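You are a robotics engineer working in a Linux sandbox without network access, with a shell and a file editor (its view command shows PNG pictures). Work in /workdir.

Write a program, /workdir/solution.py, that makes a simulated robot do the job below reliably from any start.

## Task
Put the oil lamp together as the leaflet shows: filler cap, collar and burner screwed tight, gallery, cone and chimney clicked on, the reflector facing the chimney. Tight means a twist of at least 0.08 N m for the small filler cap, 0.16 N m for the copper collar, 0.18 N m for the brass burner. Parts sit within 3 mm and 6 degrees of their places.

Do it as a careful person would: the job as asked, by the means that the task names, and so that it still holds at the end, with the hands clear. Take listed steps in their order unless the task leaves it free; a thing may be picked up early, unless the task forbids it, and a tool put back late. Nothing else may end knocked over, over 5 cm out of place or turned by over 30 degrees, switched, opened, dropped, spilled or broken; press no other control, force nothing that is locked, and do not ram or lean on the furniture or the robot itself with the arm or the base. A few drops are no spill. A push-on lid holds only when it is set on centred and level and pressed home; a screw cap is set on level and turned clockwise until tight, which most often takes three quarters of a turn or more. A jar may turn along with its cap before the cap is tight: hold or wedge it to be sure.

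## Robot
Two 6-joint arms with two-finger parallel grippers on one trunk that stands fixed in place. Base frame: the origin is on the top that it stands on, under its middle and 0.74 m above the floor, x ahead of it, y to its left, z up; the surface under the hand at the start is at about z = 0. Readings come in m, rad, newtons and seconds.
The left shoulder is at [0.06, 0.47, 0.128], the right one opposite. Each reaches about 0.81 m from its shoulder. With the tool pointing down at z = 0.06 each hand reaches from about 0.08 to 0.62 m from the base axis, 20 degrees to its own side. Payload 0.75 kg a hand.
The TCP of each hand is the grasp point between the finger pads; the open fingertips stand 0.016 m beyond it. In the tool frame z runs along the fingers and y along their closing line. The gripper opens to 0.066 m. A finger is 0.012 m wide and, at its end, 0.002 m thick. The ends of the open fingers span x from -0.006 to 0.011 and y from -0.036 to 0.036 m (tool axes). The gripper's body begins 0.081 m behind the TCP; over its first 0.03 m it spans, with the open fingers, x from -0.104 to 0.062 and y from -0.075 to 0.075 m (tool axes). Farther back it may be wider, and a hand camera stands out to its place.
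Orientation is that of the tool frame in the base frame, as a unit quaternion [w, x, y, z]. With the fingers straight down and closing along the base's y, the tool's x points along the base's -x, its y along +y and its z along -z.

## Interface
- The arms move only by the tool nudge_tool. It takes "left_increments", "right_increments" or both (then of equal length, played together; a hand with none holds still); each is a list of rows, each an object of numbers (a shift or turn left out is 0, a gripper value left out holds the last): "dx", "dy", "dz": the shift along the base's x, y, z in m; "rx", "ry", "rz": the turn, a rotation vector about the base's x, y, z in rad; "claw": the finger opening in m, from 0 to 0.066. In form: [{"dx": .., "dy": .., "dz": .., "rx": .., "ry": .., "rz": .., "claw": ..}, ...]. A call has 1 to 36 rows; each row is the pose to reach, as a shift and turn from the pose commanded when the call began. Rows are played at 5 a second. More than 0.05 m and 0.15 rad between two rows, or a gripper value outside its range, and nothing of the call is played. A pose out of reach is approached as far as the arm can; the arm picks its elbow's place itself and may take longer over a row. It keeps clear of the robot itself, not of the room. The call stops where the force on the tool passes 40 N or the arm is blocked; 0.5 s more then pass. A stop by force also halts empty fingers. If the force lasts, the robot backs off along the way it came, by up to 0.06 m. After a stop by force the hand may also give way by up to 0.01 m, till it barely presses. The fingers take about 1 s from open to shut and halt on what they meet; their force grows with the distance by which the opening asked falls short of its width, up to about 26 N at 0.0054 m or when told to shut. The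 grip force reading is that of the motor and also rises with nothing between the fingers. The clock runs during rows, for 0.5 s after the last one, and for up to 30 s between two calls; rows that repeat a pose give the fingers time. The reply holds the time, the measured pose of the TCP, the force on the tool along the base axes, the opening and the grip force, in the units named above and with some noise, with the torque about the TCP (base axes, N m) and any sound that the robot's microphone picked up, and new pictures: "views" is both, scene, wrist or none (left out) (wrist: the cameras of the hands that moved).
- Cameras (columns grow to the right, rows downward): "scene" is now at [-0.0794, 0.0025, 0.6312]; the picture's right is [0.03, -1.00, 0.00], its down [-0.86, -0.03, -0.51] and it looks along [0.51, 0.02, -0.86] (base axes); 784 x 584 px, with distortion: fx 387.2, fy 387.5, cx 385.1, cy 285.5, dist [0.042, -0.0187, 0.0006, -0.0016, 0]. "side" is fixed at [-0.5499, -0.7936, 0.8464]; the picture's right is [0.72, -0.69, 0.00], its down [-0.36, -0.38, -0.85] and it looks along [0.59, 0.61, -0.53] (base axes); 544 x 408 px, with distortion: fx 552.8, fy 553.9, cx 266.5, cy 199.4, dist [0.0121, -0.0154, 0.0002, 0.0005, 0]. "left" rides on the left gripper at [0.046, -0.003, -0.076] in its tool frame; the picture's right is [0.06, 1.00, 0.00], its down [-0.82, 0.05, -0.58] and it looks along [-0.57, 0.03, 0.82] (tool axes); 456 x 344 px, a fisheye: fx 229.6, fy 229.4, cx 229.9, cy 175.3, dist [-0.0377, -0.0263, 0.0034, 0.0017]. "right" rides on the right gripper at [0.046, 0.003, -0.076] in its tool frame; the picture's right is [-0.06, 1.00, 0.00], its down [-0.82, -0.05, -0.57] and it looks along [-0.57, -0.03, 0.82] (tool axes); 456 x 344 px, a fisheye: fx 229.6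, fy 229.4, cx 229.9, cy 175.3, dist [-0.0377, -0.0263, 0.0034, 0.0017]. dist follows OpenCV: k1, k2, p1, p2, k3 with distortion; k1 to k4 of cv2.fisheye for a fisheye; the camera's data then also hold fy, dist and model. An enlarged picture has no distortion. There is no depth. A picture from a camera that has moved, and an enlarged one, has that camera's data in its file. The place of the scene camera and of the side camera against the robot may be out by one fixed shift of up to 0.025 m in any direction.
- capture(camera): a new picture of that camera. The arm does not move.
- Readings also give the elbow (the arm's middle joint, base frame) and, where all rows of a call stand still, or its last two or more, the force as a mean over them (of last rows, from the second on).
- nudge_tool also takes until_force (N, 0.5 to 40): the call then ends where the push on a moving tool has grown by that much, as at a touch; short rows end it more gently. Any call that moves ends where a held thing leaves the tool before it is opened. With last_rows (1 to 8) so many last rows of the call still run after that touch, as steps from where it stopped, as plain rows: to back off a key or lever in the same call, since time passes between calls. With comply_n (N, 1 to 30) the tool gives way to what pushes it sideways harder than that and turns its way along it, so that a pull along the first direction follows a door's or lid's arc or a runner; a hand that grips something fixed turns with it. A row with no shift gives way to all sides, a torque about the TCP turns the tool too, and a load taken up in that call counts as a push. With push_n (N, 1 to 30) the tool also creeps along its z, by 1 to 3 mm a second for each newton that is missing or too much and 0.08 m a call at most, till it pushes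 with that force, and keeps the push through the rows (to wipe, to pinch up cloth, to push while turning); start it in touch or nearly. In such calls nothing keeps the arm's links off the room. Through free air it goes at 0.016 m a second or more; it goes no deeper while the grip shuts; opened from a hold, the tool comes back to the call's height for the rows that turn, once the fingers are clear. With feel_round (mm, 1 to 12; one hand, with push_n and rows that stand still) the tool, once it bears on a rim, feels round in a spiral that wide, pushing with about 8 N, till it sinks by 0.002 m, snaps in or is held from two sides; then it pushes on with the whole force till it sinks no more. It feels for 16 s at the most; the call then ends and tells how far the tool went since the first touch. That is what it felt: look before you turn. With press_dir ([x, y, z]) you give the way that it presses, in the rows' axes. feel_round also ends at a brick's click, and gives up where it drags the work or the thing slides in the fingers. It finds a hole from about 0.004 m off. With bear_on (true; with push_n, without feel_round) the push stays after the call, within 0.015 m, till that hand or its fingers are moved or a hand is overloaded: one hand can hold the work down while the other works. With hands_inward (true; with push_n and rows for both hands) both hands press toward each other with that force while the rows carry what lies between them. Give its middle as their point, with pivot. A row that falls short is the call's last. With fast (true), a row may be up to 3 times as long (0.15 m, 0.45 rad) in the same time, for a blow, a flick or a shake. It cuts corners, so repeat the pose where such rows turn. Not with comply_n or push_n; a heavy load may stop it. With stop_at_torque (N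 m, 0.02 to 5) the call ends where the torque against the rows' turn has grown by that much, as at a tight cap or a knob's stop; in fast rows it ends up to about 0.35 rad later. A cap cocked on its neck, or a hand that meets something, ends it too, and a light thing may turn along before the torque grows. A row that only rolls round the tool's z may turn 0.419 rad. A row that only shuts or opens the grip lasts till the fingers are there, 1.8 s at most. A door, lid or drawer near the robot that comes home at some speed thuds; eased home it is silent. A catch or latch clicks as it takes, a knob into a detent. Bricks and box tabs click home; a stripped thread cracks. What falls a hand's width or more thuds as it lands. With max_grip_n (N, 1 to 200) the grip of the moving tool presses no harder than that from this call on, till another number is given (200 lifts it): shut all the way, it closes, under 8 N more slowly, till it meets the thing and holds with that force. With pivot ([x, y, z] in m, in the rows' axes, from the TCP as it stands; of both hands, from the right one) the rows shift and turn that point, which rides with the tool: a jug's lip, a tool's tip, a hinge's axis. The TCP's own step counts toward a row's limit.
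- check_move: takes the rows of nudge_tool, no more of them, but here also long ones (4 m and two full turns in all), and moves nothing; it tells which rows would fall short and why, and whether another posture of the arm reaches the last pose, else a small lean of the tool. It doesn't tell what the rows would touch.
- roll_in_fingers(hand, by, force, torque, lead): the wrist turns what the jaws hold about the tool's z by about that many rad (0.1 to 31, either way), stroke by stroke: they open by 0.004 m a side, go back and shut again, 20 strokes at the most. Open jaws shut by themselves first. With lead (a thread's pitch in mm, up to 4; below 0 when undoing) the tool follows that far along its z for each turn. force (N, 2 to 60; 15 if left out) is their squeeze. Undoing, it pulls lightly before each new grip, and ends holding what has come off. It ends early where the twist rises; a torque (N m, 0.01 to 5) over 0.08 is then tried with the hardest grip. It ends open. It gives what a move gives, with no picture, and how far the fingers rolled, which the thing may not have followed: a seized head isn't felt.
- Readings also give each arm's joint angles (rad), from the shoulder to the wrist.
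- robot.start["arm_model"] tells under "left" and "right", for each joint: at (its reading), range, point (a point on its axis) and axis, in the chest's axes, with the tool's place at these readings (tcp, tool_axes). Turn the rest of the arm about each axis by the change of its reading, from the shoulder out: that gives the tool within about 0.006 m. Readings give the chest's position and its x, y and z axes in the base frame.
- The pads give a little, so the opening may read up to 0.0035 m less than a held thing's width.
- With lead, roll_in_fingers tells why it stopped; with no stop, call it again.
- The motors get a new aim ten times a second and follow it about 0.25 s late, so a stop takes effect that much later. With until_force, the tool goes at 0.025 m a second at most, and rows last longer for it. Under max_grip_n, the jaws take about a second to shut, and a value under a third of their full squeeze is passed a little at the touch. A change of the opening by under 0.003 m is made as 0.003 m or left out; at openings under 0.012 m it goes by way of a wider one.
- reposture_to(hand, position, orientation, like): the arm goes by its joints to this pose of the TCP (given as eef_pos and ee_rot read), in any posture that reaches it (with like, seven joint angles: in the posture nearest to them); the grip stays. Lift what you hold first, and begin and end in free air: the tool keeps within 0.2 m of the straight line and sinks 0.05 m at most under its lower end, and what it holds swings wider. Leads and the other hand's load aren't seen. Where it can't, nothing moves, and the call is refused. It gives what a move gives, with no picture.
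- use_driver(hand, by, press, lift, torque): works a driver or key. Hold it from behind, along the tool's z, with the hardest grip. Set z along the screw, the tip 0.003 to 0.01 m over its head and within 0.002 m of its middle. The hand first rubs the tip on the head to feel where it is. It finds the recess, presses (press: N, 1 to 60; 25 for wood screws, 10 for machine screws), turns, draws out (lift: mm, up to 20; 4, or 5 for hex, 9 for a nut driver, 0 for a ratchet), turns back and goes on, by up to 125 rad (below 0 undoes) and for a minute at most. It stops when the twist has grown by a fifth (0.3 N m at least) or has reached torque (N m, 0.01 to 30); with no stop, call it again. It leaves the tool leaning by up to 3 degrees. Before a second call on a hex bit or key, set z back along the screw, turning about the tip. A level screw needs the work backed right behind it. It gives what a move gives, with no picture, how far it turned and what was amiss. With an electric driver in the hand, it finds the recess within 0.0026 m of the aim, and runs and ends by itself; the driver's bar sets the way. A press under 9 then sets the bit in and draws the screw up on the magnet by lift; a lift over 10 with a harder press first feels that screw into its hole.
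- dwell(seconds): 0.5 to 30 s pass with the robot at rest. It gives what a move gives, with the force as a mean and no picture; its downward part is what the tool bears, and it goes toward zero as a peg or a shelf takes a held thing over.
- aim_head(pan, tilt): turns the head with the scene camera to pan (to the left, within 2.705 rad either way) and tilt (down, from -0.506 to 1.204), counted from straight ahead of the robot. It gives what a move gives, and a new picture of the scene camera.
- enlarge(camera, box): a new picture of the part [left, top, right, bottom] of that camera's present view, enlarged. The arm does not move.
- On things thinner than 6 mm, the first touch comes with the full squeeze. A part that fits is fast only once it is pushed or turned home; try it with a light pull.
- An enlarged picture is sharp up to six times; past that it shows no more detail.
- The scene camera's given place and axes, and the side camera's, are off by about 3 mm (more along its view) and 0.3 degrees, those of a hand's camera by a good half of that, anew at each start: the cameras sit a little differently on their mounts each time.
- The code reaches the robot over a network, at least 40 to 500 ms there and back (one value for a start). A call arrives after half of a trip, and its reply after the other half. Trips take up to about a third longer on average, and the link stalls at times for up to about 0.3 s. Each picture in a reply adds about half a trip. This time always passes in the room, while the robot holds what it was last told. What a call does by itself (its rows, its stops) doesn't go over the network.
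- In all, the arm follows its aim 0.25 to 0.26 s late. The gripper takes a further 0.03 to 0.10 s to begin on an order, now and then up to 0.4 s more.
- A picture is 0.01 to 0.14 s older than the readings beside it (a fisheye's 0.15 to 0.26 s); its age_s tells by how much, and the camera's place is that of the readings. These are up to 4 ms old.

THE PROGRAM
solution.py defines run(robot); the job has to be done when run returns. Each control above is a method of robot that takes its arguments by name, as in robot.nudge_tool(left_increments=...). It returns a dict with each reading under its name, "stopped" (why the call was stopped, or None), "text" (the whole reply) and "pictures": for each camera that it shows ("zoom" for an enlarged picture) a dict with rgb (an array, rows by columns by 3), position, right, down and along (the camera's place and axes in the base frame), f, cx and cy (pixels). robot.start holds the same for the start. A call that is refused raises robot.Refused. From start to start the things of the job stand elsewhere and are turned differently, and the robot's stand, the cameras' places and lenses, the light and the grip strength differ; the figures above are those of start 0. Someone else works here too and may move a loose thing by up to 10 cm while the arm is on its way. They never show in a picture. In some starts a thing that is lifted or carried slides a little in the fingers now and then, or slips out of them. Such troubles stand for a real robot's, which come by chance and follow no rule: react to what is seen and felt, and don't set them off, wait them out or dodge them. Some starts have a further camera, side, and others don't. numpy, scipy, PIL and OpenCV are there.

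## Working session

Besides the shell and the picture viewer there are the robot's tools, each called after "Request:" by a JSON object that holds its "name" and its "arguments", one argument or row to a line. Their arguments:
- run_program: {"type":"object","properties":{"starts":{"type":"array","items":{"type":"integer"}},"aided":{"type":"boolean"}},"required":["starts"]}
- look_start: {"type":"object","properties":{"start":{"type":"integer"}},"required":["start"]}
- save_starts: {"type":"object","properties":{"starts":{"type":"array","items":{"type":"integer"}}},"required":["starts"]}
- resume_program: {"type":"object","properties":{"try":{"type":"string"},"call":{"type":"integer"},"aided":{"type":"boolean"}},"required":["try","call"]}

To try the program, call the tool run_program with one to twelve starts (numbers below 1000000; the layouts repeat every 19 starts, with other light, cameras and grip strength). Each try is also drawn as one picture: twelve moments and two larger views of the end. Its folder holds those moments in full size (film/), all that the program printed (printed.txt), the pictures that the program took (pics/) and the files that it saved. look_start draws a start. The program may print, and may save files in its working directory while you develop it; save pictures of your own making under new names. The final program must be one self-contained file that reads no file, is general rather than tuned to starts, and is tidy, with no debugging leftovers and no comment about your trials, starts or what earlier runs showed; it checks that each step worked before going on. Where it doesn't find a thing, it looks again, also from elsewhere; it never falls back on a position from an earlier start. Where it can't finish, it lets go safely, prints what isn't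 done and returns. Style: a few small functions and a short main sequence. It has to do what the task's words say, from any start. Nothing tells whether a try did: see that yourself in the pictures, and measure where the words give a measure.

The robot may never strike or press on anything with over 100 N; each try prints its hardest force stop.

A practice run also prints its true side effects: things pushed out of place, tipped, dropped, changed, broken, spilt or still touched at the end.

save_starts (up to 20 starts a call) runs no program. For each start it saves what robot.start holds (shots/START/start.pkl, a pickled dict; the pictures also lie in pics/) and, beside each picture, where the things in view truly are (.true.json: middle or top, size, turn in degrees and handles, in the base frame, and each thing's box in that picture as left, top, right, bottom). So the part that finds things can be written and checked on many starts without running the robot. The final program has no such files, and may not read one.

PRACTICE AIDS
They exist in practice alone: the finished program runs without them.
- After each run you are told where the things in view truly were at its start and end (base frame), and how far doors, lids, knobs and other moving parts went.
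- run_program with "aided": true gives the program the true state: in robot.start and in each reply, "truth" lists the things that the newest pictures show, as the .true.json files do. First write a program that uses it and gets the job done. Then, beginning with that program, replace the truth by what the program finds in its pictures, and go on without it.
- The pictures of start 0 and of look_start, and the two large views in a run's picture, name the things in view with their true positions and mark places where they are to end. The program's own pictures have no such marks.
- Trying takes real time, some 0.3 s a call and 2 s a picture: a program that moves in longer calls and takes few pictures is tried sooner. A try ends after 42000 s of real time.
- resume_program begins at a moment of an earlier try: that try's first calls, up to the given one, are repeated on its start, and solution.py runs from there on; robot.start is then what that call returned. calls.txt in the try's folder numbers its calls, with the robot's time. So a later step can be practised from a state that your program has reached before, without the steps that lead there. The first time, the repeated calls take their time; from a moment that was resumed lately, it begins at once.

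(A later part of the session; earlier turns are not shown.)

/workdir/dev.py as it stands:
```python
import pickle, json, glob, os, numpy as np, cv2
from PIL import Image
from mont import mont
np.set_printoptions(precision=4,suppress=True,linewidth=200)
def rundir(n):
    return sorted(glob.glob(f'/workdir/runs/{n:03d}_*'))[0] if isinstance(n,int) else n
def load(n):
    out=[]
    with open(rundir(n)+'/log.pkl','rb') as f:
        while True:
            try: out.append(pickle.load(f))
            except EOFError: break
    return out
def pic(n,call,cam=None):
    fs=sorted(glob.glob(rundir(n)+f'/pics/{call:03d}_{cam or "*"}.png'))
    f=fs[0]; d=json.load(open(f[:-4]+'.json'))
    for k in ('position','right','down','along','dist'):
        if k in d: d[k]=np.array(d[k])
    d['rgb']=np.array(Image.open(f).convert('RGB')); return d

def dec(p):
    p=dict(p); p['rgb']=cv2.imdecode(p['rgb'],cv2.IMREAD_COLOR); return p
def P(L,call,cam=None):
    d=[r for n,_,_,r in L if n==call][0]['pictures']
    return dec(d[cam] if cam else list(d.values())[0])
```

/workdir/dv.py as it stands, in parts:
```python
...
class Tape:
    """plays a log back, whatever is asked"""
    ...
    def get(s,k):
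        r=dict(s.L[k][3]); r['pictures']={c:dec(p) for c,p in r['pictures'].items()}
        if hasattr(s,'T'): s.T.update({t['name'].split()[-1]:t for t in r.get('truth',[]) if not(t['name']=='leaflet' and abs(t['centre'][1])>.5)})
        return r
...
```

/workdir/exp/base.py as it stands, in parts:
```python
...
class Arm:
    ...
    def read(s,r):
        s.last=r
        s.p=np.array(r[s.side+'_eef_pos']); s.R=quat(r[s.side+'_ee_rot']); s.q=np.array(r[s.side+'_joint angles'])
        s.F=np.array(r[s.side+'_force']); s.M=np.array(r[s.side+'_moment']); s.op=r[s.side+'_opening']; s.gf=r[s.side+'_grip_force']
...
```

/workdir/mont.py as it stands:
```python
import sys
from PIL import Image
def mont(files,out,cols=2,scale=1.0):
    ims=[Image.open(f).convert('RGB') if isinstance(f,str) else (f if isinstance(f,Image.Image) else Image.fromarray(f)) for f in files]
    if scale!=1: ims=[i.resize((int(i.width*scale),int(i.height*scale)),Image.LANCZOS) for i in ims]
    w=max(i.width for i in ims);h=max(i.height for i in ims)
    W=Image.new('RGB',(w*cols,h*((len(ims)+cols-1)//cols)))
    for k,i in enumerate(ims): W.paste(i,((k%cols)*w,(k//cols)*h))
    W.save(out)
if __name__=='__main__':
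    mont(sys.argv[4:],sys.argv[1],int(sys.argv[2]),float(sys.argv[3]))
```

Request:
{"name": "run_program", "arguments": {
  "starts": [1,2,3,4,7,9,12,14],
  "aided": true
}}

```text
start 1: the program ran to its end; ended at 593 s after 267 calls; force stops 0; side effects: none; picture: runs/041_start1/film.png
truly, at the start (base frame, m): lamp fount middle [0.161, 0.088, 0.033], turned -124.0 degrees; lamp wick middle [0.299, 0.33, 0.056], turned -80.0 degrees; tin reflector middle [0.305, 0.256, 0.097], turned -80.0 degrees; small filler cap middle [0.184, 0.238, 0.01], turned 98.0 degrees; copper collar middle [0.231, 0.407, 0.013], turned 95.0 degrees; brass burner middle [0.301, 0.112, 0.017], turned -95.0 degrees; pronged gallery middle [0.312, 0.014, 0.007], turned -3.0 degrees; flame cone middle [0.121, -0.197, 0.016], turned -158.0 degrees; glass chimney middle [0.259, -0.123, 0.034], turned -170.0 degrees; wick holder middle [0.307, 0.285, 0.023], turned -80.0 degrees; leaflet middle [0.492, 0.126, 0.133], turned -94.0 degrees; leaflet middle [0.43, -0.731, 0.133], turned 0.0 degrees
truly, at the end (base frame, m): lamp fount middle [0.167, 0.047, 0.033], turned -37.0 degrees; lamp wick middle [0.299, 0.33, 0.056], turned -80.0 degrees; tin reflector middle [0.305, 0.256, 0.097], turned -80.0 degrees; small filler cap middle [0.116, 0.062, 0.062], turned 102.0 degrees; copper collar middle [0.231, 0.407, 0.013], turned 95.0 degrees; brass burner middle [0.301, 0.112, 0.017], turned -95.0 degrees; pronged gallery middle [0.312, 0.014, 0.007], turned -3.0 degrees; flame cone middle [0.121, -0.197, 0.016], turned -158.0 degrees; glass chimney middle [0.259, -0.123, 0.034], turned -170.0 degrees; leaflet middle [0.43, -0.731, 0.133], turned 0.0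 degrees; wick holder middle [0.307, 0.285, 0.023], turned -80.0 degrees
cap: the cap does not sit in its place
cap: the cap is not on the lamp
cap: the cap is not to be seen
GAVE UP the step with the cap failed 3 times

start 2: the program ran to its end; ended at 1097 s after 543 calls; force stops 0; side effects: lamp burner is still touched; picture: runs/041_start2/film.png
truly, at the start (base frame, m): lamp fount middle [0.216, 0.084, 0.033], turned -7.0 degrees; lamp wick middle [0.301, 0.363, 0.056], turned -82.0 degrees; tin reflector middle [0.304, 0.289, 0.097], turned -82.0 degrees; small filler cap middle [0.347, -0.028, 0.01], turned -5.0 degrees; copper collar middle [0.122, 0.225, 0.013], turned 107.0 degrees; brass burner middle [0.242, -0.245, 0.017], turned -119.0 degrees; pronged gallery middle [0.183, -0.128, 0.007], turned 7.0 degrees; flame cone middle [0.303, -0.134, 0.016], turned 168.0 degrees; glass chimney middle [0.413, -0.336, 0.031], turned -56.0 degrees; wick holder middle [0.307, 0.317, 0.023], turned -82.0 degrees; leaflet middle [0.535, 0.038, 0.133], turned -78.0 degrees
truly, at the end (base frame, m): lamp fount middle [0.192, 0.037, 0.033], turned -34.0 degrees; lamp wick middle [0.19, 0.034, 0.064], turned -154.0 degrees; tin reflector middle [0.303, 0.289, 0.097], turned -82.0 degrees; small filler cap middle [0.141, 0.05, 0.062], turned 20.0 degrees; copper collar middle [0.19, 0.034, 0.068], turned 118.0 degrees; brass burner middle [0.195, 0.03, 0.087], turned -37.0 degrees; pronged gallery middle [0.183, -0.128, 0.007], turned 7.0 degrees; flame cone middle [0.303, -0.134, 0.016], turned 168.0 degrees; glass chimney middle [0.413, -0.336, 0.031], turned -56.0 degrees; wick holder middle [0.307, 0.317, 0.023], turned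 -82.0 degrees; leaflet middle [0.535, 0.038, 0.133], turned -78.0 degrees; leaflet middle [0.48, -0.781, 0.133], turned 0.0 degrees
burner: the fingers do not get round the burner
burner: the fingers do not get round the burner
burner: the fingers do not get round the burner
GAVE UP the step with the burner failed 3 times

start 3: the program ran to its end; ended at 497 s after 220 calls; force stops 0; side effects: none; picture: runs/041_start3/film.png
truly, at the start (base frame, m): lamp fount middle [0.236, -0.032, 0.033], turned -129.0 degrees; lamp wick middle [0.3, 0.214, 0.056], turned -90.0 degrees; tin reflector middle [0.293, 0.14, 0.097], turned -90.0 degrees; small filler cap middle [0.185, 0.182, 0.01], turned 163.0 degrees; copper collar middle [0.204, 0.243, 0.013], turned -18.0 degrees; brass burner middle [-0.001, -0.124, 0.017], turned 149.0 degrees; pronged gallery middle [0.27, -0.252, 0.007], turned -78.0 degrees; flame cone middle [0.083, -0.249, 0.016], turned 136.0 degrees; glass chimney middle [0.38, -0.249, 0.031], turned -34.0 degrees; wick holder middle [0.3, 0.168, 0.023], turned -90.0 degrees; leaflet middle [0.568, -0.128, 0.133], turned -100.0 degrees
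truly, at the end (base frame, m): lamp fount middle [0.19, -0.026, 0.033], turned -43.0 degrees; lamp wick middle [0.3, 0.214, 0.056], turned -90.0 degrees; tin reflector middle [0.293, 0.14, 0.097], turned -90.0 degrees; small filler cap middle [0.141, -0.005, 0.062], turned -179.0 degrees; copper collar middle [0.204, 0.243, 0.013], turned -18.0 degrees; brass burner middle [-0.001, -0.124, 0.017], turned 149.0 degrees; pronged gallery middle [0.27, -0.252, 0.007], turned -78.0 degrees; flame cone middle [0.083, -0.249, 0.016], turned 136.0 degrees; glass chimney middle [0.38, -0.249, 0.031], turned -34.0 degrees; wick holder middle [0.3, 0.168, 0.023], turned -90.0 degrees
cap: there is no free way for the right arm
cap: the cap is not on the lamp
cap: the cap is not to be seen
GAVE UP the step with the cap failed 3 times

start 4: the program ran to its end; ended at 797 s after 374 calls; force stops 0; side effects: lamp wick is still touched; picture: runs/041_start4/film.png
truly, at the start (base frame, m): lamp fount middle [0.321, 0.023, 0.033], turned -66.0 degrees; lamp wick middle [0.267, 0.298, 0.056], turned -121.0 degrees; tin reflector middle [0.222, 0.238, 0.097], turned -121.0 degrees; small filler cap middle [0.13, 0.195, 0.01], turned 35.0 degrees; copper collar middle [0.369, 0.164, 0.013], turned 131.0 degrees; brass burner middle [0.101, -0.249, 0.017], turned 29.0 degrees; pronged gallery middle [0.212, -0.356, 0.007], turned -21.0 degrees; flame cone middle [0.176, -0.055, 0.016], turned 71.0 degrees; glass chimney middle [0.334, -0.226, 0.034], turned 167.0 degrees; wick holder middle [0.242, 0.258, 0.023], turned -121.0 degrees; leaflet middle [0.589, -0.006, 0.133], turned -86.0 degrees
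truly, at the end (base frame, m): lamp fount middle [0.282, 0.003, 0.033], turned -41.0 degrees; lamp wick middle [0.267, 0.298, 0.056], turned -136.0 degrees; tin reflector middle [0.222, 0.239, 0.097], turned -121.0 degrees; small filler cap middle [0.232, 0.021, 0.062], turned 89.0 degrees; copper collar middle [0.279, -0.001, 0.068], turned 100.0 degrees; brass burner middle [0.101, -0.249, 0.017], turned 29.0 degrees; pronged gallery middle [0.212, -0.356, 0.007], turned -21.0 degrees; flame cone middle [0.176, -0.055, 0.016], turned 71.0 degrees; glass chimney middle [0.334, -0.226, 0.034], turned 167.0 degrees; wick holder middle [0.243, 0.258, 0.023], turned -121.0 degrees; leaflet middle [0.589, -0.006, 0.133], turned -86.0 degrees; leaflet middle [0.48, -0.831, 0.133], turned 0.0 degrees
wick: the fingers did not shut on the wick
wick: the fingers did not shut on the wick
wick: the fingers did not shut on the wick
GAVE UP the step with the wick failed 3 times

start 7: the program ran to its end; ended at 1302 s after 586 calls; force stops 0; side effects: lamp burner is still touched; picture: runs/041_start7/film.png
truly, at the start (base frame, m): lamp fount middle [0.36, 0.0, 0.033], turned 23.0 degrees; lamp wick middle [0.301, 0.274, 0.056], turned -95.0 degrees; tin reflector middle [0.288, 0.201, 0.097], turned -95.0 degrees; small filler cap middle [0.221, 0.355, 0.01], turned 170.0 degrees; copper collar middle [0.462, 0.319, 0.013], turned -49.0 degrees; brass burner middle [0.249, -0.163, 0.017], turned -102.0 degrees; pronged gallery middle [0.18, -0.026, 0.007], turned 70.0 degrees; flame cone middle [0.467, -0.14, 0.016], turned 102.0 degrees; glass chimney middle [0.252, -0.273, 0.034], turned -162.0 degrees; wick holder middle [0.297, 0.228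, 0.023], turned -95.0 degrees; leaflet middle [0.628, 0.079, 0.133], turned -86.0 degrees
truly, at the end (base frame, m): lamp fount middle [0.306, -0.001, 0.033], turned -40.0 degrees; lamp wick middle [0.303, -0.004, 0.064], turned -38.0 degrees; tin reflector middle [0.287, 0.201, 0.097], turned -95.0 degrees; small filler cap middle [0.255, 0.017, 0.062], turned 89.0 degrees; copper collar middle [0.303, -0.004, 0.068], turned -142.0 degrees; brass burner middle [0.302, 0.002, 0.088], turned 94.0 degrees; pronged gallery middle [0.18, -0.026, 0.007], turned 70.0 degrees; flame cone middle [0.467, -0.14, 0.016], turned 102.0 degrees; glass chimney middle [0.252, -0.273, 0.034], turned -162.0 degrees; wick holder middle [0.297, 0.227, 0.023], turned -95.0 degrees; leaflet middle [0.628, 0.079, 0.133], turned -86.0 degrees
wick: the fingers did not shut on the wick
wick: the fingers did not shut on the wick
burner: the burner is not where it was
burner: the fingers do not get round the burner
burner: the fingers do not get round the burner
GAVE UP the step with the burner failed 3 times

start 9: the program ran to its end; ended at 432 s after 226 calls; force stops 0; side effects: none; picture: runs/041_start9/film.png
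truly, at the start (base frame, m): lamp fount middle [0.334, 0.103, 0.033], turned -48.0 degrees; lamp wick middle [0.39, 0.365, 0.056], turned -73.0 degrees; tin reflector middle [0.405, 0.292, 0.097], turned -73.0 degrees; small filler cap middle [0.112, 0.175, 0.01], turned -65.0 degrees; copper collar middle [0.079, 0.264, 0.013], turned -71.0 degrees; brass burner middle [0.391, -0.109, 0.017], turned 27.0 degrees; pronged gallery middle [0.22, -0.065, 0.007], turned 153.0 degrees; flame cone middle [0.246, -0.17, 0.016], turned -2.0 degrees; glass chimney middle [0.358, -0.26, 0.034], turned 124.0 degrees; wick holder middle [0.403, 0.32, 0.023], turned -73.0 degrees; leaflet middle [0.602, -0.006, 0.133], turned -96.0 degrees
truly, at the end (base frame, m): lamp fount middle [0.151, 0.046, 0.033], turned -48.0 degrees; lamp wick middle [0.39, 0.365, 0.056], turned -73.0 degrees; tin reflector middle [0.405, 0.292, 0.097], turned -73.0 degrees; small filler cap middle [0.104, 0.071, 0.062], turned -91.0 degrees; copper collar middle [0.079, 0.264, 0.013], turned -71.0 degrees; brass burner middle [0.391, -0.109, 0.017], turned 27.0 degrees; pronged gallery middle [0.22, -0.065, 0.007], turned 153.0 degrees; flame cone middle [0.246, -0.17, 0.016], turned -2.0 degrees; glass chimney middle [0.358, -0.26, 0.034], turned 124.0 degrees; wick holder middle [0.403, 0.32, 0.023], turned -73.0 degrees; leaflet middle [0.53, -0.731, 0.133], turned 0.0 degrees
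cap: the cap is not on the lamp
cap: the cap is not to be seen
cap: the cap is not to be seen
GAVE UP the step with the cap failed 3 times

start 12: the program ran to its end; ended at 817 s after 402 calls; force stops 0; side effects: lamp wick is still touched; picture: runs/041_start12/film.png
truly, at the start (base frame, m): lamp fount middle [0.376, 0.021, 0.033], turned -15.0 degrees; lamp wick middle [0.301, 0.31, 0.056], turned -106.0 degrees; tin reflector middle [0.274, 0.241, 0.097], turned -106.0 degrees; small filler cap middle [0.076, 0.019, 0.01], turned 25.0 degrees; copper collar middle [0.214, 0.048, 0.013], turned 63.0 degrees; brass burner middle [0.415, -0.297, 0.017], turned -86.0 degrees; pronged gallery middle [0.237, -0.217, 0.007], turned -64.0 degrees; flame cone middle [0.149, -0.163, 0.016], turned -12.0 degrees; glass chimney middle [0.418, -0.138, 0.034], turned 166.0 degrees; wick holder middle [0.288, 0.265, 0.023], turned -106.0 degrees; leaflet middle [0.639, -0.024, 0.133], turned -93.0 degrees
truly, at the end (base frame, m): lamp fount middle [0.329, 0.016, 0.033], turned -32.0 degrees; lamp wick middle [0.3, 0.31, 0.056], turned -121.0 degrees; tin reflector middle [0.273, 0.241, 0.097], turned -106.0 degrees; small filler cap middle [0.277, 0.027, 0.062], turned 172.0 degrees; copper collar middle [0.326, 0.012, 0.068], turned 54.0 degrees; brass burner middle [0.415, -0.297, 0.017], turned -86.0 degrees; pronged gallery middle [0.237, -0.217, 0.007], turned -64.0 degrees; flame cone middle [0.149, -0.163, 0.016], turned -12.0 degrees; glass chimney middle [0.418, -0.138, 0.034], turned 166.0 degrees; wick holder middle [0.288, 0.265, 0.023], turned -106.0 degrees
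wick: the fingers did not shut on the wick
wick: the fingers did not shut on the wick
wick: the fingers did not shut on the wick
GAVE UP the step with the wick failed 3 times

start 14: the program ran to its end; ended at 1208 s after 551 calls; force stops 0; side effects: lamp burner is still touched; picture: runs/041_start14/film.png
truly, at the start (base frame, m): lamp fount middle [0.341, 0.011, 0.033], turned 149.0 degrees; lamp wick middle [0.4, 0.285, 0.056], turned -85.0 degrees; tin reflector middle [0.399, 0.211, 0.097], turned -85.0 degrees; small filler cap middle [0.193, 0.297, 0.01], turned -101.0 degrees; copper collar middle [0.284, 0.232, 0.013], turned -150.0 degrees; brass burner middle [0.404, -0.286, 0.017], turned 169.0 degrees; pronged gallery middle [0.189, -0.065, 0.007], turned -76.0 degrees; flame cone middle [0.439, -0.21, 0.016], turned -143.0 degrees; glass chimney middle [0.254, -0.311, 0.034], turned 92.0 degrees; wick holder middle [0.404, 0.239, 0.023], turned -85.0 degrees; leaflet middle [0.617, -0.012, 0.133], turned -90.0 degrees
truly, at the end (base frame, m): lamp fount middle [0.305, 0.005, 0.033], turned -48.0 degrees; lamp wick middle [0.302, 0.002, 0.064], turned -30.0 degrees; tin reflector middle [0.399, 0.211, 0.097], turned -85.0 degrees; small filler cap middle [0.258, 0.03, 0.062], turned -129.0 degrees; copper collar middle [0.301, 0.002, 0.068], turned -152.0 degrees; brass burner middle [0.307, 0.0, 0.086], turned -16.0 degrees; pronged gallery middle [0.189, -0.065, 0.007], turned -76.0 degrees; flame cone middle [0.439, -0.21, 0.016], turned -143.0 degrees; glass chimney middle [0.254, -0.311, 0.034], turned 92.0 degrees; wick holder middle [0.404, 0.239, 0.023], turned -85.0 degrees; leaflet middle [0.617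, -0.012, 0.133], turned -90.0 degrees
burner: the fingers did not shut on the burner
burner: the fingers do not get round the burner
burner: the fingers do not get round the burner
GAVE UP the step with the burner failed 3 times
```

```bash
cd /workdir; cat > tb.sh <<'E'
# usage: tb.sh run start [before] [max]
grep -v " settle " runs/$1_start$2/notes.txt | grep -m ${4:-1} -B ${3:-8} TROUBLE | cut -c1-170
E
for s in 1 3 9; do echo == $s; sh tb.sh 041 $s 12 2; done; python mont.py /tmp/m.png 3 0.8 runs/041_start1/k*confirm.jpg runs/041_start3/k*confirm.jpg runs/041_start9/k*confirm.jpg runs/041_start2/k*confirm.jpg
```

```text
== 1
#189    T fount [0.168, 0.046, 0.033] -37.0 0 
#190 locate cap 0.82 [-0.24  0.55 -0.34 -0.37 -0.15  0.01]
#194 fount [0.74 0.66 0.68 0.68] True [156.91  43.97   0.38] -34.2122
#195 holder [0.75 0.23] True [301.34 286.35   0.31] -80.3265
#196 chimney [0.73 0.31] True [ 322.81 -110.84   46.12] 9.3287
#197 gallery [0.37] True [299.14 114.4   -0.01] 0.0019
#198 gallery [0.78] True [304.75  13.92   0.02] 0.0016
#199 burner [0.89 0.82 0.82 0.78] True [294.13 118.02  -0.14] -95.0336
#200 collar [0.88] True [225.57 409.62   0.09] 0.0134
#201 cone [0.88] True [ 111.67 -196.21    0.04] -0.0134
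#201 missing []
#202 on lamp cap 0.65 [-0.5   1.6   3.51 -0.39  0.13 -0.05]
#202 TROUBLE cap the cap does not sit in its place
--
#242    T cap [0.116, 0.062, 0.062] 102.0 0 
#242    T fount [0.167, 0.047, 0.033] -37.0 0 
#243 locate cap 0.78 [-0.21  0.07  0.71 -0.44  0.13 -0.  ]
#247 fount [0.73 0.66 0.67 0.69] True [156.35  44.26   0.36] -34.0708
#248 holder [0.74 0.22] True [301.42 286.48   0.25] -80.3268
#249 chimney [0.75 0.27] True [ 322.89 -110.89   46.13] 9.3354
#250 gallery [0.79] True [304.74  13.94   0.02] 0.0037
#251 burner [0.88 0.81 0.8  0.74] True [294.14 118.04  -0.15] -95.046
#252 collar [0.88] True [225.58 409.62   0.08] 0.0237
#253 cone [0.82] True [ 111.67 -196.21    0.02] -0.0061
#253 missing []
#254 on lamp cap 0.44 [-0.54  1.52  3.84 -0.6  -0.01  0.09]
#254 TROUBLE cap the cap is not on the lamp
== 3
#70 burner [0.88 0.72 0.73 0.71] True [   0.7  -127.53   -0.14] 148.6657
#71 collar [0.89] True [202.94 242.69   0.06] 0.0262
#72 cone [0.88] True [  79.36 -250.53    0.08] -0.0082
#73 cap [0.83] True [182.8  181.39  -0.01] 0.0152
#73 missing []
#74    T fount [0.192, -0.026, 0.033] -43.0 0 
#74 CKPT fount
#74 PICK cap left 0.0
#76 locate cap 0.79 [-0.57 -0.69 -0.67  0.13  0.07 -0.01]
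#78 locate cap 0.77 [-0.31  0.28  0.1  -0.05  0.03  0.01]
#80 at grasp [1.13 1.1  0.8 ]
#81 grip cap 0.0232
#83 TROUBLE cap there is no free way for the right arm
--
#195    T cap [0.141, -0.005, 0.062] -179.0 0 
#195    T fount [0.19, -0.026, 0.033] -43.0 0 
#196 locate cap 0.82 [ 0.19  0.11  0.35 -0.05 -0.26  0.  ]
#200 fount [0.71 0.66 0.65 0.64] True [184.39 -30.26   0.43] -39.4277
#201 holder [0.79 0.26] True [298.54 167.18   0.31] -90.1153
#202 chimney [0.77 0.23] True [ 391.36 -178.33   46.01] 78.111
#203 gallery [0.86] True [ 267.42 -254.8     0.09] 0.0128
#204 burner [0.87 0.71 0.72 0.73] True [   0.72 -127.52   -0.14] 148.3945
#205 collar [0.88] True [202.93 242.69   0.06] 0.0241
#206 cone [0.88] True [  79.37 -250.53    0.08] -0.0079
#206 missing []
#207 on lamp cap 0.22 [-0.02  0.77  2.26 -0.3  -0.03  0.16]
#207 TROUBLE cap the cap is not on the lamp
== 9
#187    T cap [0.104, 0.071, 0.062] -91.0 0 
#187    T fount [0.151, 0.046, 0.033] -48.0 0 
#188 locate cap 0.8 [-0.16 -0.28  0.2  -0.3  -0.05  0.01]
#192 fount [0.73 0.66 0.66 0.66] True [147.56  39.97   0.27] -45.3062
#193 holder [0.78 0.23] True [406.6  315.96   0.35] -74.0017
#194 chimney [0.67 0.29] True [ 397.41 -328.65   45.98] -56.7802
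#195 gallery [0.87] True [219.77 -68.64   0.06] -0.0047
#196 burner [0.96 0.85 0.79 0.78] True [ 385.42 -117.35   -0.15] 26.5757
#197 collar [0.8] True [ 81.03 261.81   0.02] 0.0037
#198 cone [0.89] True [ 244.79 -174.63    0.09] -0.0031
#198 missing []
#199 on lamp cap 0.36 [-0.32  1.09  5.83 -0.51  0.01  0.09]
#199 TROUBLE cap the cap is not on the lamp
#203 fount [0.72 0.65 0.65 0.65] True [147.56  39.97   0.26] -45.2301
#204 holder [0.78 0.23] True [406.61 315.97   0.32] -73.9997
#205 chimney [0.69 0.3 ] True [ 397.43 -328.66   45.99] -56.7773
#206 gallery [0.87] True [219.78 -68.65   0.05] -0.0068
#207 burner [0.95 0.79 0.78 0.77] True [ 385.41 -117.35   -0.14] 26.5752
#208 collar [0.8] True [ 81.03 261.81   0.02] -0.0066
#209 cone [0.9] True [ 244.81 -174.63    0.09] -0.0052
#210 cap [0.] False [-178.15 -487.84    0.  ] 0.0
#211 cap [0.15] False [-177.68 -404.36    0.  ] 0.0002
#212 cap [0.] True [ -13.34 -603.19   -0.  ] -0.0
#212 missing ['cap']
#212 TROUBLE cap the cap is not to be seen
```

View /tmp/m.png

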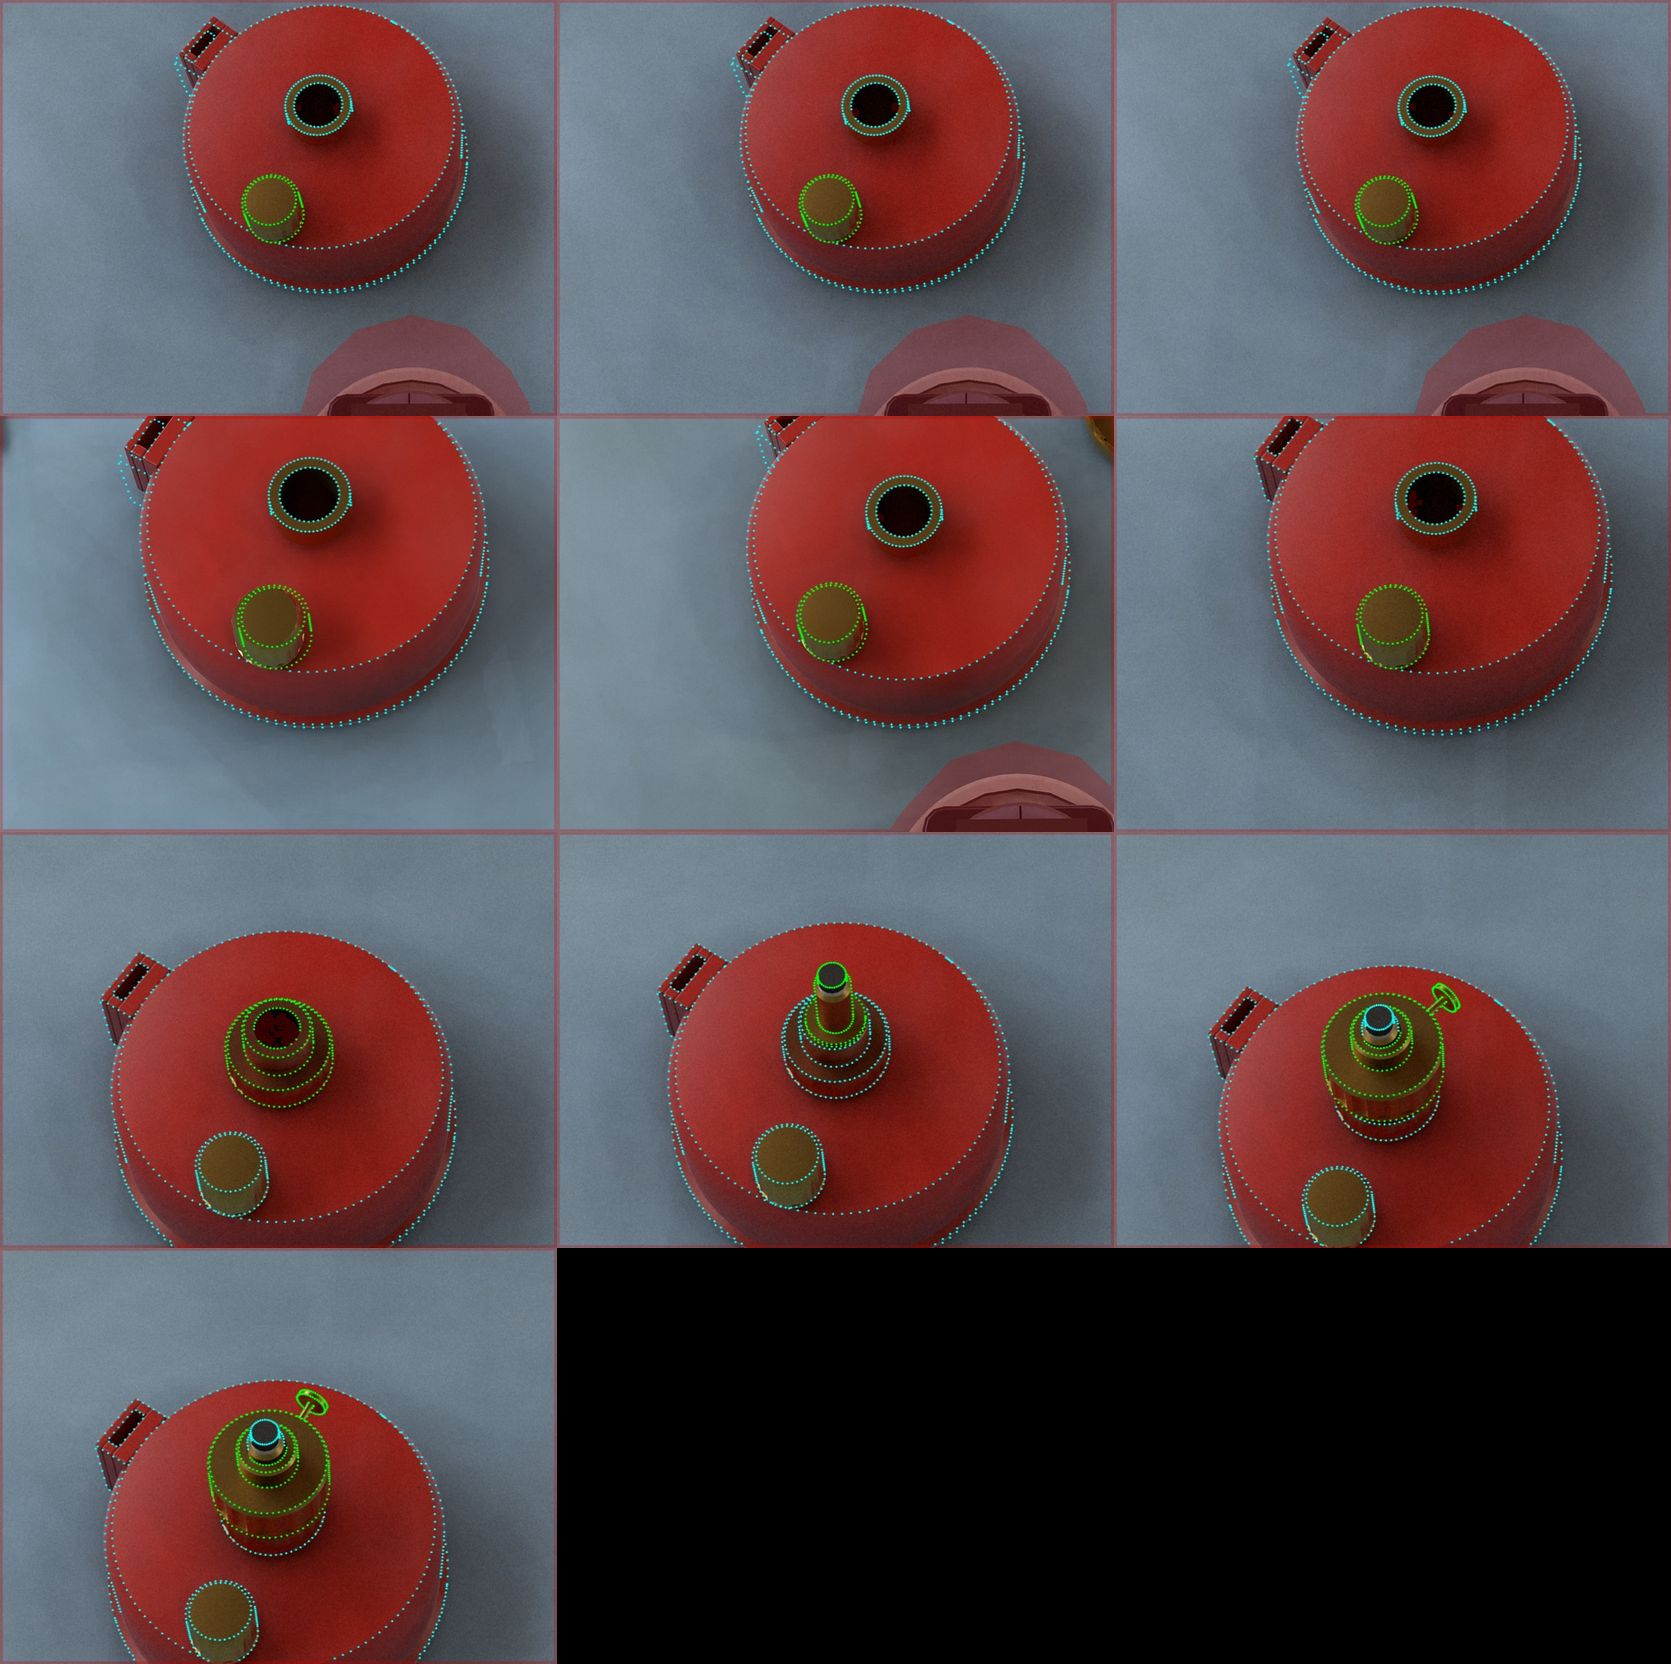

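```bash
cd /workdir; for s in 4 12 7; do echo == $s; grep -h -B3 "grip wick" runs/041_start$s/notes.txt | grep -v settle | cut -c1-120; done; for s in 2 7 14; do echo == $s; grep -A400 "PICK burner" runs/041_start$s/notes.txt | grep -v "lamp left\|lamp right\| fount \[\|holder\|chimney\|gallery\|cone\|missing" | grep -m2 -B14 TROUBLE | cut -c1-150; done
```

```text
== 4
#331 locate wick 0.9305 [ 0.11 -0.11  0.18  0.02 -0.03  0.04]
#333 at grasp [-0.73  0.26  0.27]
#334 grip wick 0.02
--
#351 locate wick 0.9198 [-0.16  0.04  0.36  0.01 -0.04  0.05]
#353 at grasp [-0.34  0.09  0.78]
#354 grip wick 0.02
--
#371 locate wick 0.9144 [ 0.06 -0.55  0.02 -0.09  0.04  0.08]
#373 at grasp [ 0.76 -0.42  0.64]
#374 grip wick 0.02
== 12
#359 at grasp [ 0.04 -0.11  0.37]
#360 grip wick 0.0199
--
#381 at grasp [0.49 0.19 0.16]
#382 grip wick 0.0199
--
#399 locate wick 0.9358 [-0.11 -0.47 -0.03 -0.1   0.09  0.01]
#401 at grasp [-0.01 -0.15  0.1 ]
#402 grip wick 0.0199
== 7
#383 locate wick 0.9198 [-0.08 -0.02 -0.1  -0.02  0.02 -0.05]
#385 at grasp [0.45 0.17 0.12]
#386 grip wick 0.02
--
#403 locate wick 0.9305 [ 0.14  0.06 -0.15 -0.06  0.01 -0.01]
#406 at grasp [-0.54  0.22  0.69]
#407 grip wick 0.02
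--
#424 locate wick 0.9096 [ 0.06 -0.18 -0.28  0.01  0.   -0.05]
#426 at grasp [-0.47  0.02  0.01]
#427 grip wick 0.0116
== 2
#463    T burner [0.195, 0.038, 0.089] 53.0 0 
#466 locate burner 0.8963 [ 0.56 -0.62 -0.21 -0.25 -0.17 -0.45]
#468    settle [ 0.12 -0.25 -0.21]
#469 locate burner 0.6078 [-0.2   0.78 -0.4   0.34 -0.27 -3.05]
#470    settle [ 0.92 -0.24  2.53]
#471    settle [-0.76 -0.08 -1.66]
#472 at grasp [ 0.57  0.79 -0.94]
#473 grip burner 0.0407
#475 twisted p [195.    32.95  93.7 ] F [ 1.8 -2.2 10.4] M [ 0.06 -0.02  0.07] op 0.0403 q6 -2.922
#480    T burner [0.196, 0.03, 0.089] -37.0 0 
#482 locate burner 0.8576 [-0.85  0.73  1.16 -0.24  0.19 -0.09]
#483    settle [0.18 0.06 0.39]
#484 locate burner 0.6792 [-0.37  0.1  -0.08 -0.01  0.14 -0.2 ]
#485    settle [0.22 0.16 0.4 ]
#486 TROUBLE burner the fingers do not get round the burner
--
#502 locate burner 0.7246 [-0.01  0.11  0.19  0.06 -0.25 -0.96]
#503    settle [-1.1  -0.45 -1.65]
#504    settle [ 1.44  0.36 -0.35]
#505    settle [-0.59 -0.71 -0.04]
#506 locate burner 0.7841 [ 0.04  0.32  0.05 -0.08  0.08  0.84]
#507    settle [0.32 0.56 2.9 ]
#508 at grasp [ 0.6   0.58 -1.77]
#509 grip burner 0.0428
#512 twisted p [194.08  32.69  93.65] F [-1.   0.7  4.5] M [ 0.02 -0.26  0.08] op 0.0428 q6 -2.927
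#517    T burner [0.196, 0.032, 0.087] -19.0 0 
#519 locate burner 0.9037 [-0.02 -0.62  0.77 -0.43  0.02 -3.87]
#520    settle [-0.01 -0.03 -2.1 ]
#521 locate burner 0.7472 [ 0.06  0.18 -0.25  0.07  0.05  0.46]
#522    settle [ 0.05  0.19 -0.13]
#523 TROUBLE burner the fingers do not get round the burner
== 7
#480 PICK burner right 0.0
#482 locate burner 0.1709 [17.47  2.97  0.18 -0.26  0.17  0.95]
#482 TROUBLE burner the burner is not where it was
--
#538 twisted p [300.33  -1.68  95.42] F [-1.4 -2.4 -2.8] M [-0.13 -0.07  0.05] op 0.0427 q6 2.922
#543    T burner [0.304, 0.004, 0.09] 82.0 0 
#546 locate burner 0.8455 [-0.05  0.7  -1.12  0.14 -0.51 -0.95]
#547    settle [-0.62 -0.17 -2.19]
#548 locate burner 0.7118 [ 0.25 -0.21  0.2  -0.16 -0.01  3.  ]
#549    settle [ 0.35 -0.15 -0.78]
#550 at grasp [ 0.33 -0.55  1.12]
#551 grip burner 0.0397
#554 twisted p [299.66  -3.27  88.21] F [0.7 0.4 0.7] M [0.22 0.34 0.05] op 0.0381 q6 2.929
#559    T burner [0.301, 0.001, 0.088] 103.0 0 
#561 locate burner 0.8396 [-0.56 -1.62  0.99 -0.13 -0.62 -1.69]
#562    settle [ 0.77 -0.67  0.58]
#563 locate burner 0.7985 [ 0.5  -0.17  0.37 -0.17 -0.14  0.79]
#564    settle [-0.1   0.6  -0.12]
#565 TROUBLE burner the fingers do not get round the burner
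== 14
#444 locate burner 0.8029 [-0.06  0.15 -0.04  0.02  0.08 -0.23]
#445    settle [ 1.08 -0.35  0.42]
#446 at grasp [0.91 0.71 0.23]
#447 grip burner 0.0414
#450 twisted p [307.69   0.39  91.36] F [-0.8  0.6 -0.4] M [ 0.15 -0.27  0.05] op 0.0414 q6 -2.923
#455    T burner [0.303, -0.005, 0.089] -94.0 0 
#458 locate burner 0.7451 [-0.39 -1.02  1.22 -0.33 -0.15  0.47]
#459    settle [-2.09 -0.01  0.12]
#460    settle [0.37 0.06 0.02]
#461 locate burner 0.7829 [-0.28  0.22 -0.34  0.42  0.22 -0.42]
#462    settle [ 0.72 -1.14  0.78]
#463    settle [ 0.19  0.98 -0.23]
#464 at grasp [-0.04  1.25 -0.61]
#465 grip burner 0.0388
#465 TROUBLE burner the fingers did not shut on the burner
--
#504 twisted p [303.99   1.59  92.48] F [ 0.   0.6 -1.7] M [-0.06  0.22  0.03] op 0.0418 q6 -2.923
#509    T burner [0.297, 0.007, 0.087] 118.0 0 
#512 locate burner 0.9055 [-0.72  0.02  0.27 -0.07 -0.14 -3.95]
#513    settle [-0.38  0.59 -1.01]
#514 locate burner 0.6945 [-0.08  0.06 -0.46  0.15 -0.27 -3.11]
#515    settle [ 0.53  0.55 -0.33]
#516 at grasp [ 0.5   0.67 -0.62]
#517 grip burner 0.0426
#519 twisted p [304.21   2.22  91.94] F [ 0.7 -1.2  7.7] M [0.12 0.07 0.  ] op 0.0426 q6 -2.922
#524    T burner [0.307, 0.001, 0.086] -5.0 0 
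#526 locate burner 0.9114 [ 0.56 -0.36  0.05 -0.14 -0.01  3.57]
#527    settle [-0.25  0.2   0.53]
#528 locate burner 0.7645 [-0.11 -0.16  0.28  0.02  0.04 -1.03]
#529    settle [-0.84  0.42 -0.04]
#530 TROUBLE burner the fingers do not get round the burner
```

```bash
cd /workdir; cat t7.py; python t7.py runs/041_start2 right 483 486; python t7.py runs/041_start7 right 562 565;  python mont.py /tmp/m.png 4 0.8 runs/041_start2/k484* runs/041_start2/k521* runs/041_start7/k563* runs/041_start14/k528* runs/041_start2/k469* runs/041_start7/k548* runs/041_start14/k461* runs/041_start14/k514*
```

```text
from dv import *
import sys
def cmds(run,hand,lo,hi,C=None):
    L=load(run); side=1 if hand=='left' else -1; out=[]; pq=None
    for n,name,kw,r in L:
        if name=='reposture_to' and kw['hand']==hand:
            w,x,y,z=kw['orientation']; C=pose(kw['position'],Rotation.from_quat([x,y,z,w]).as_matrix())
        elif name=='nudge_tool' and hand+'_increments' in kw and C is not None:
            rows=kw[hand+'_increments']; Cs=[changed(C,np.array([e[k] for k in('dx','dy','dz','rx','ry','rz')])) for e in rows]; C=Cs[-1]
            q=np.delete(r[hand+'_joint angles'],2)
            if r['stopped']: C=forward(side,q)
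            qs=[inverse(side,c,0.) for c in Cs]; qc=inverse(side,C,0.0)
            if qc is not None and lo<=n<=hi and all(x is not None for x in qs):
                last=qs[-1]-qs[max(len(qs)-5,0)]
                print(n,len(rows),'last',(last*1000).round(0),'moved',((q-pq)*1000).round(0) if pq is not None else '','read-cmd-sag',((q-qc-SAG*gravity_load(side,q))*1000).round(0))
            pq=q
if __name__=='__main__': cmds(sys.argv[1],sys.argv[2],int(sys.argv[3]),int(sys.argv[4]))
562 9 last [  4.  16.  21.   4. -23.   5.] moved [  6. -28.  89.  -7. -80. 103.] read-cmd-sag [ -1. -13. -10.  -1.   4.  -5.]
564 26 last [  4.  16.  19.   4. -22.   5.] moved [   0.   -2.   38.   -8.  -38. 2436.] read-cmd-sag [ -0. -17.  -6.  -4.   3.   1.]
565 5 last [ -0.   7.  34.  -0. -40.   0.] moved [ -6.  -5.  24.   5. -42. -10.] read-cmd-sag [ -6. -32. -25.  -1.  14.  -5.]
```

View /tmp/m.png

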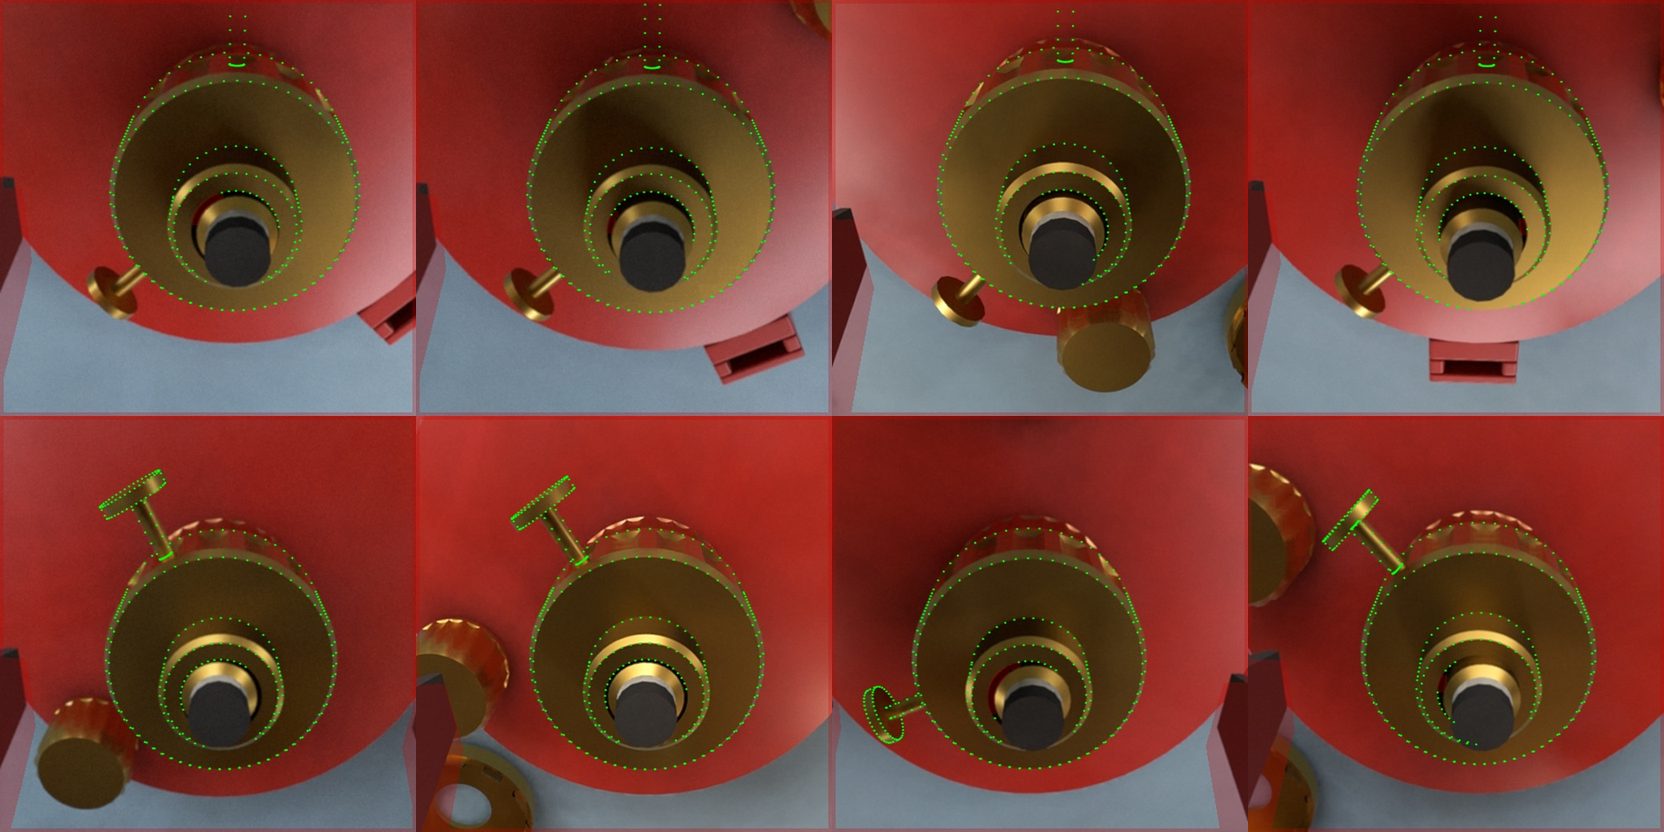

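```bash
cd /workdir; cat > prof.py <<'E'
import sys,os,cProfile,pstats,time
from dv import Tape
run=os.path.abspath(sys.argv[1]); t=Tape(run)
os.makedirs('/tmp/prof',exist_ok=True); os.chdir('/tmp/prof')
g={}; exec(compile(open(run+'/solution.py').read(),'sol','exec'),g)
g['Log'].save=lambda s,name,kw,rep: s.T.update({t['name'].split()[-1]:t for t in rep.get('truth',[])})
pr=cProfile.Profile(); pr.enable()
try: g['run'](t)
except Exception as e: print(repr(e))
pr.disable(); print('calls',t.n); pstats.Stats(pr).sort_stats('cumtime').print_stats(42)
E
timeout 570 python prof.py runs/041_start2 | cut -c1-130 | grep -v "^$" | head -60
```

```text
burner: the fingers do not get round the burner
burner: the fingers do not get round the burner
burner: the fingers do not get round the burner
GAVE UP the step with the burner failed 3 times
calls 543
         25087480 function calls (25061309 primitive calls) in 131.514 seconds
   Ordered by: cumulative time
   List reduced from 647 to 42 due to restriction <42>
   ncalls  tottime  percall  cumtime  percall filename:lineno(function)
        1    0.002    0.002  131.514  131.514 sol:1584(run)
        5    0.000    0.000  113.458   22.692 sol:1507(keep_trying)
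        6    0.000    0.000   72.823   12.137 sol:1476(fit_part)
        7    0.047    0.007   66.909    9.558 sol:1418(survey)
        8    0.040    0.005   65.695    8.212 sol:883(search)
     4184    4.512    0.001   62.114    0.015 sol:513(lines)
     1865    0.289    0.000   50.779    0.027 sol:558(slide)
       54    0.010    0.000   47.278    0.876 sol:869(examine)
    62896   11.405    0.000   46.418    0.001 sol:390(distance)
      271    0.143    0.001   34.507    0.127 sol:590(__init__)
       59    0.002    0.000   33.166    0.562 sol:575(best_turns)
87878/64587    0.077    0.000   32.852    0.001 {built-in method builtins.sorted}
     1192    0.012    0.000   32.796    0.028 sol:578(<genexpr>)
   469547   27.498    0.000   27.498    0.000 {method 'reduce' of 'numpy.ufunc' objects}
        4    0.004    0.001   22.245    5.561 sol:1450(put_on)
       55    0.375    0.007   20.190    0.367 sol:800(likely_places)
        1    0.000    0.000   20.184   20.184 sol:1521(set_out)
       21    0.042    0.002   19.874    0.946 sol:1196(take)
       22    0.021    0.001   19.106    0.868 sol:1249(watch)
       44    0.003    0.000   18.031    0.410 sol:1180(locate)
        1    0.005    0.005   18.014   18.014 sol:985(calibrate)
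        6    0.000    0.000   17.671    2.945 sol:1466(fasten)
        5    0.002    0.000   17.184    3.437 sol:1339(screw_tight)
     1716   16.972    0.010   16.972    0.010 {filter2D}
        4    0.004    0.001   15.952    3.988 sol:1315(insert)
10631/9836    0.010    0.000   14.240    0.001 {built-in method builtins.max}
      704    0.007    0.000   13.502    0.019 sol:1186(<genexpr>)
        8    0.012    0.002   12.531    1.566 sol:1294(line_up)
    15248    1.509    0.000   10.060    0.001 sol:350(distance)
   175531   10.023    0.000   10.048    0.000 sol:41(apply)
      161    5.107    0.032    9.960    0.062 sol:546(edge_maps)
    22832    0.027    0.000    8.313    0.000 {method 'max' of 'numpy.ndarray' objects}
     4184    0.167    0.000    8.236    0.002 sol:399(edges)
     1213    0.151    0.000    7.752    0.006 sol:662(clearance)
    22536    6.904    0.000    7.542    0.000 sol:308(distance)
       14    0.001    0.000    6.713    0.479 sol:970(sight_fount)
     8676    2.079    0.000    5.813    0.001 sol:314(edges)
       57    0.004    0.000    5.251    0.092 sol:691(route)
```

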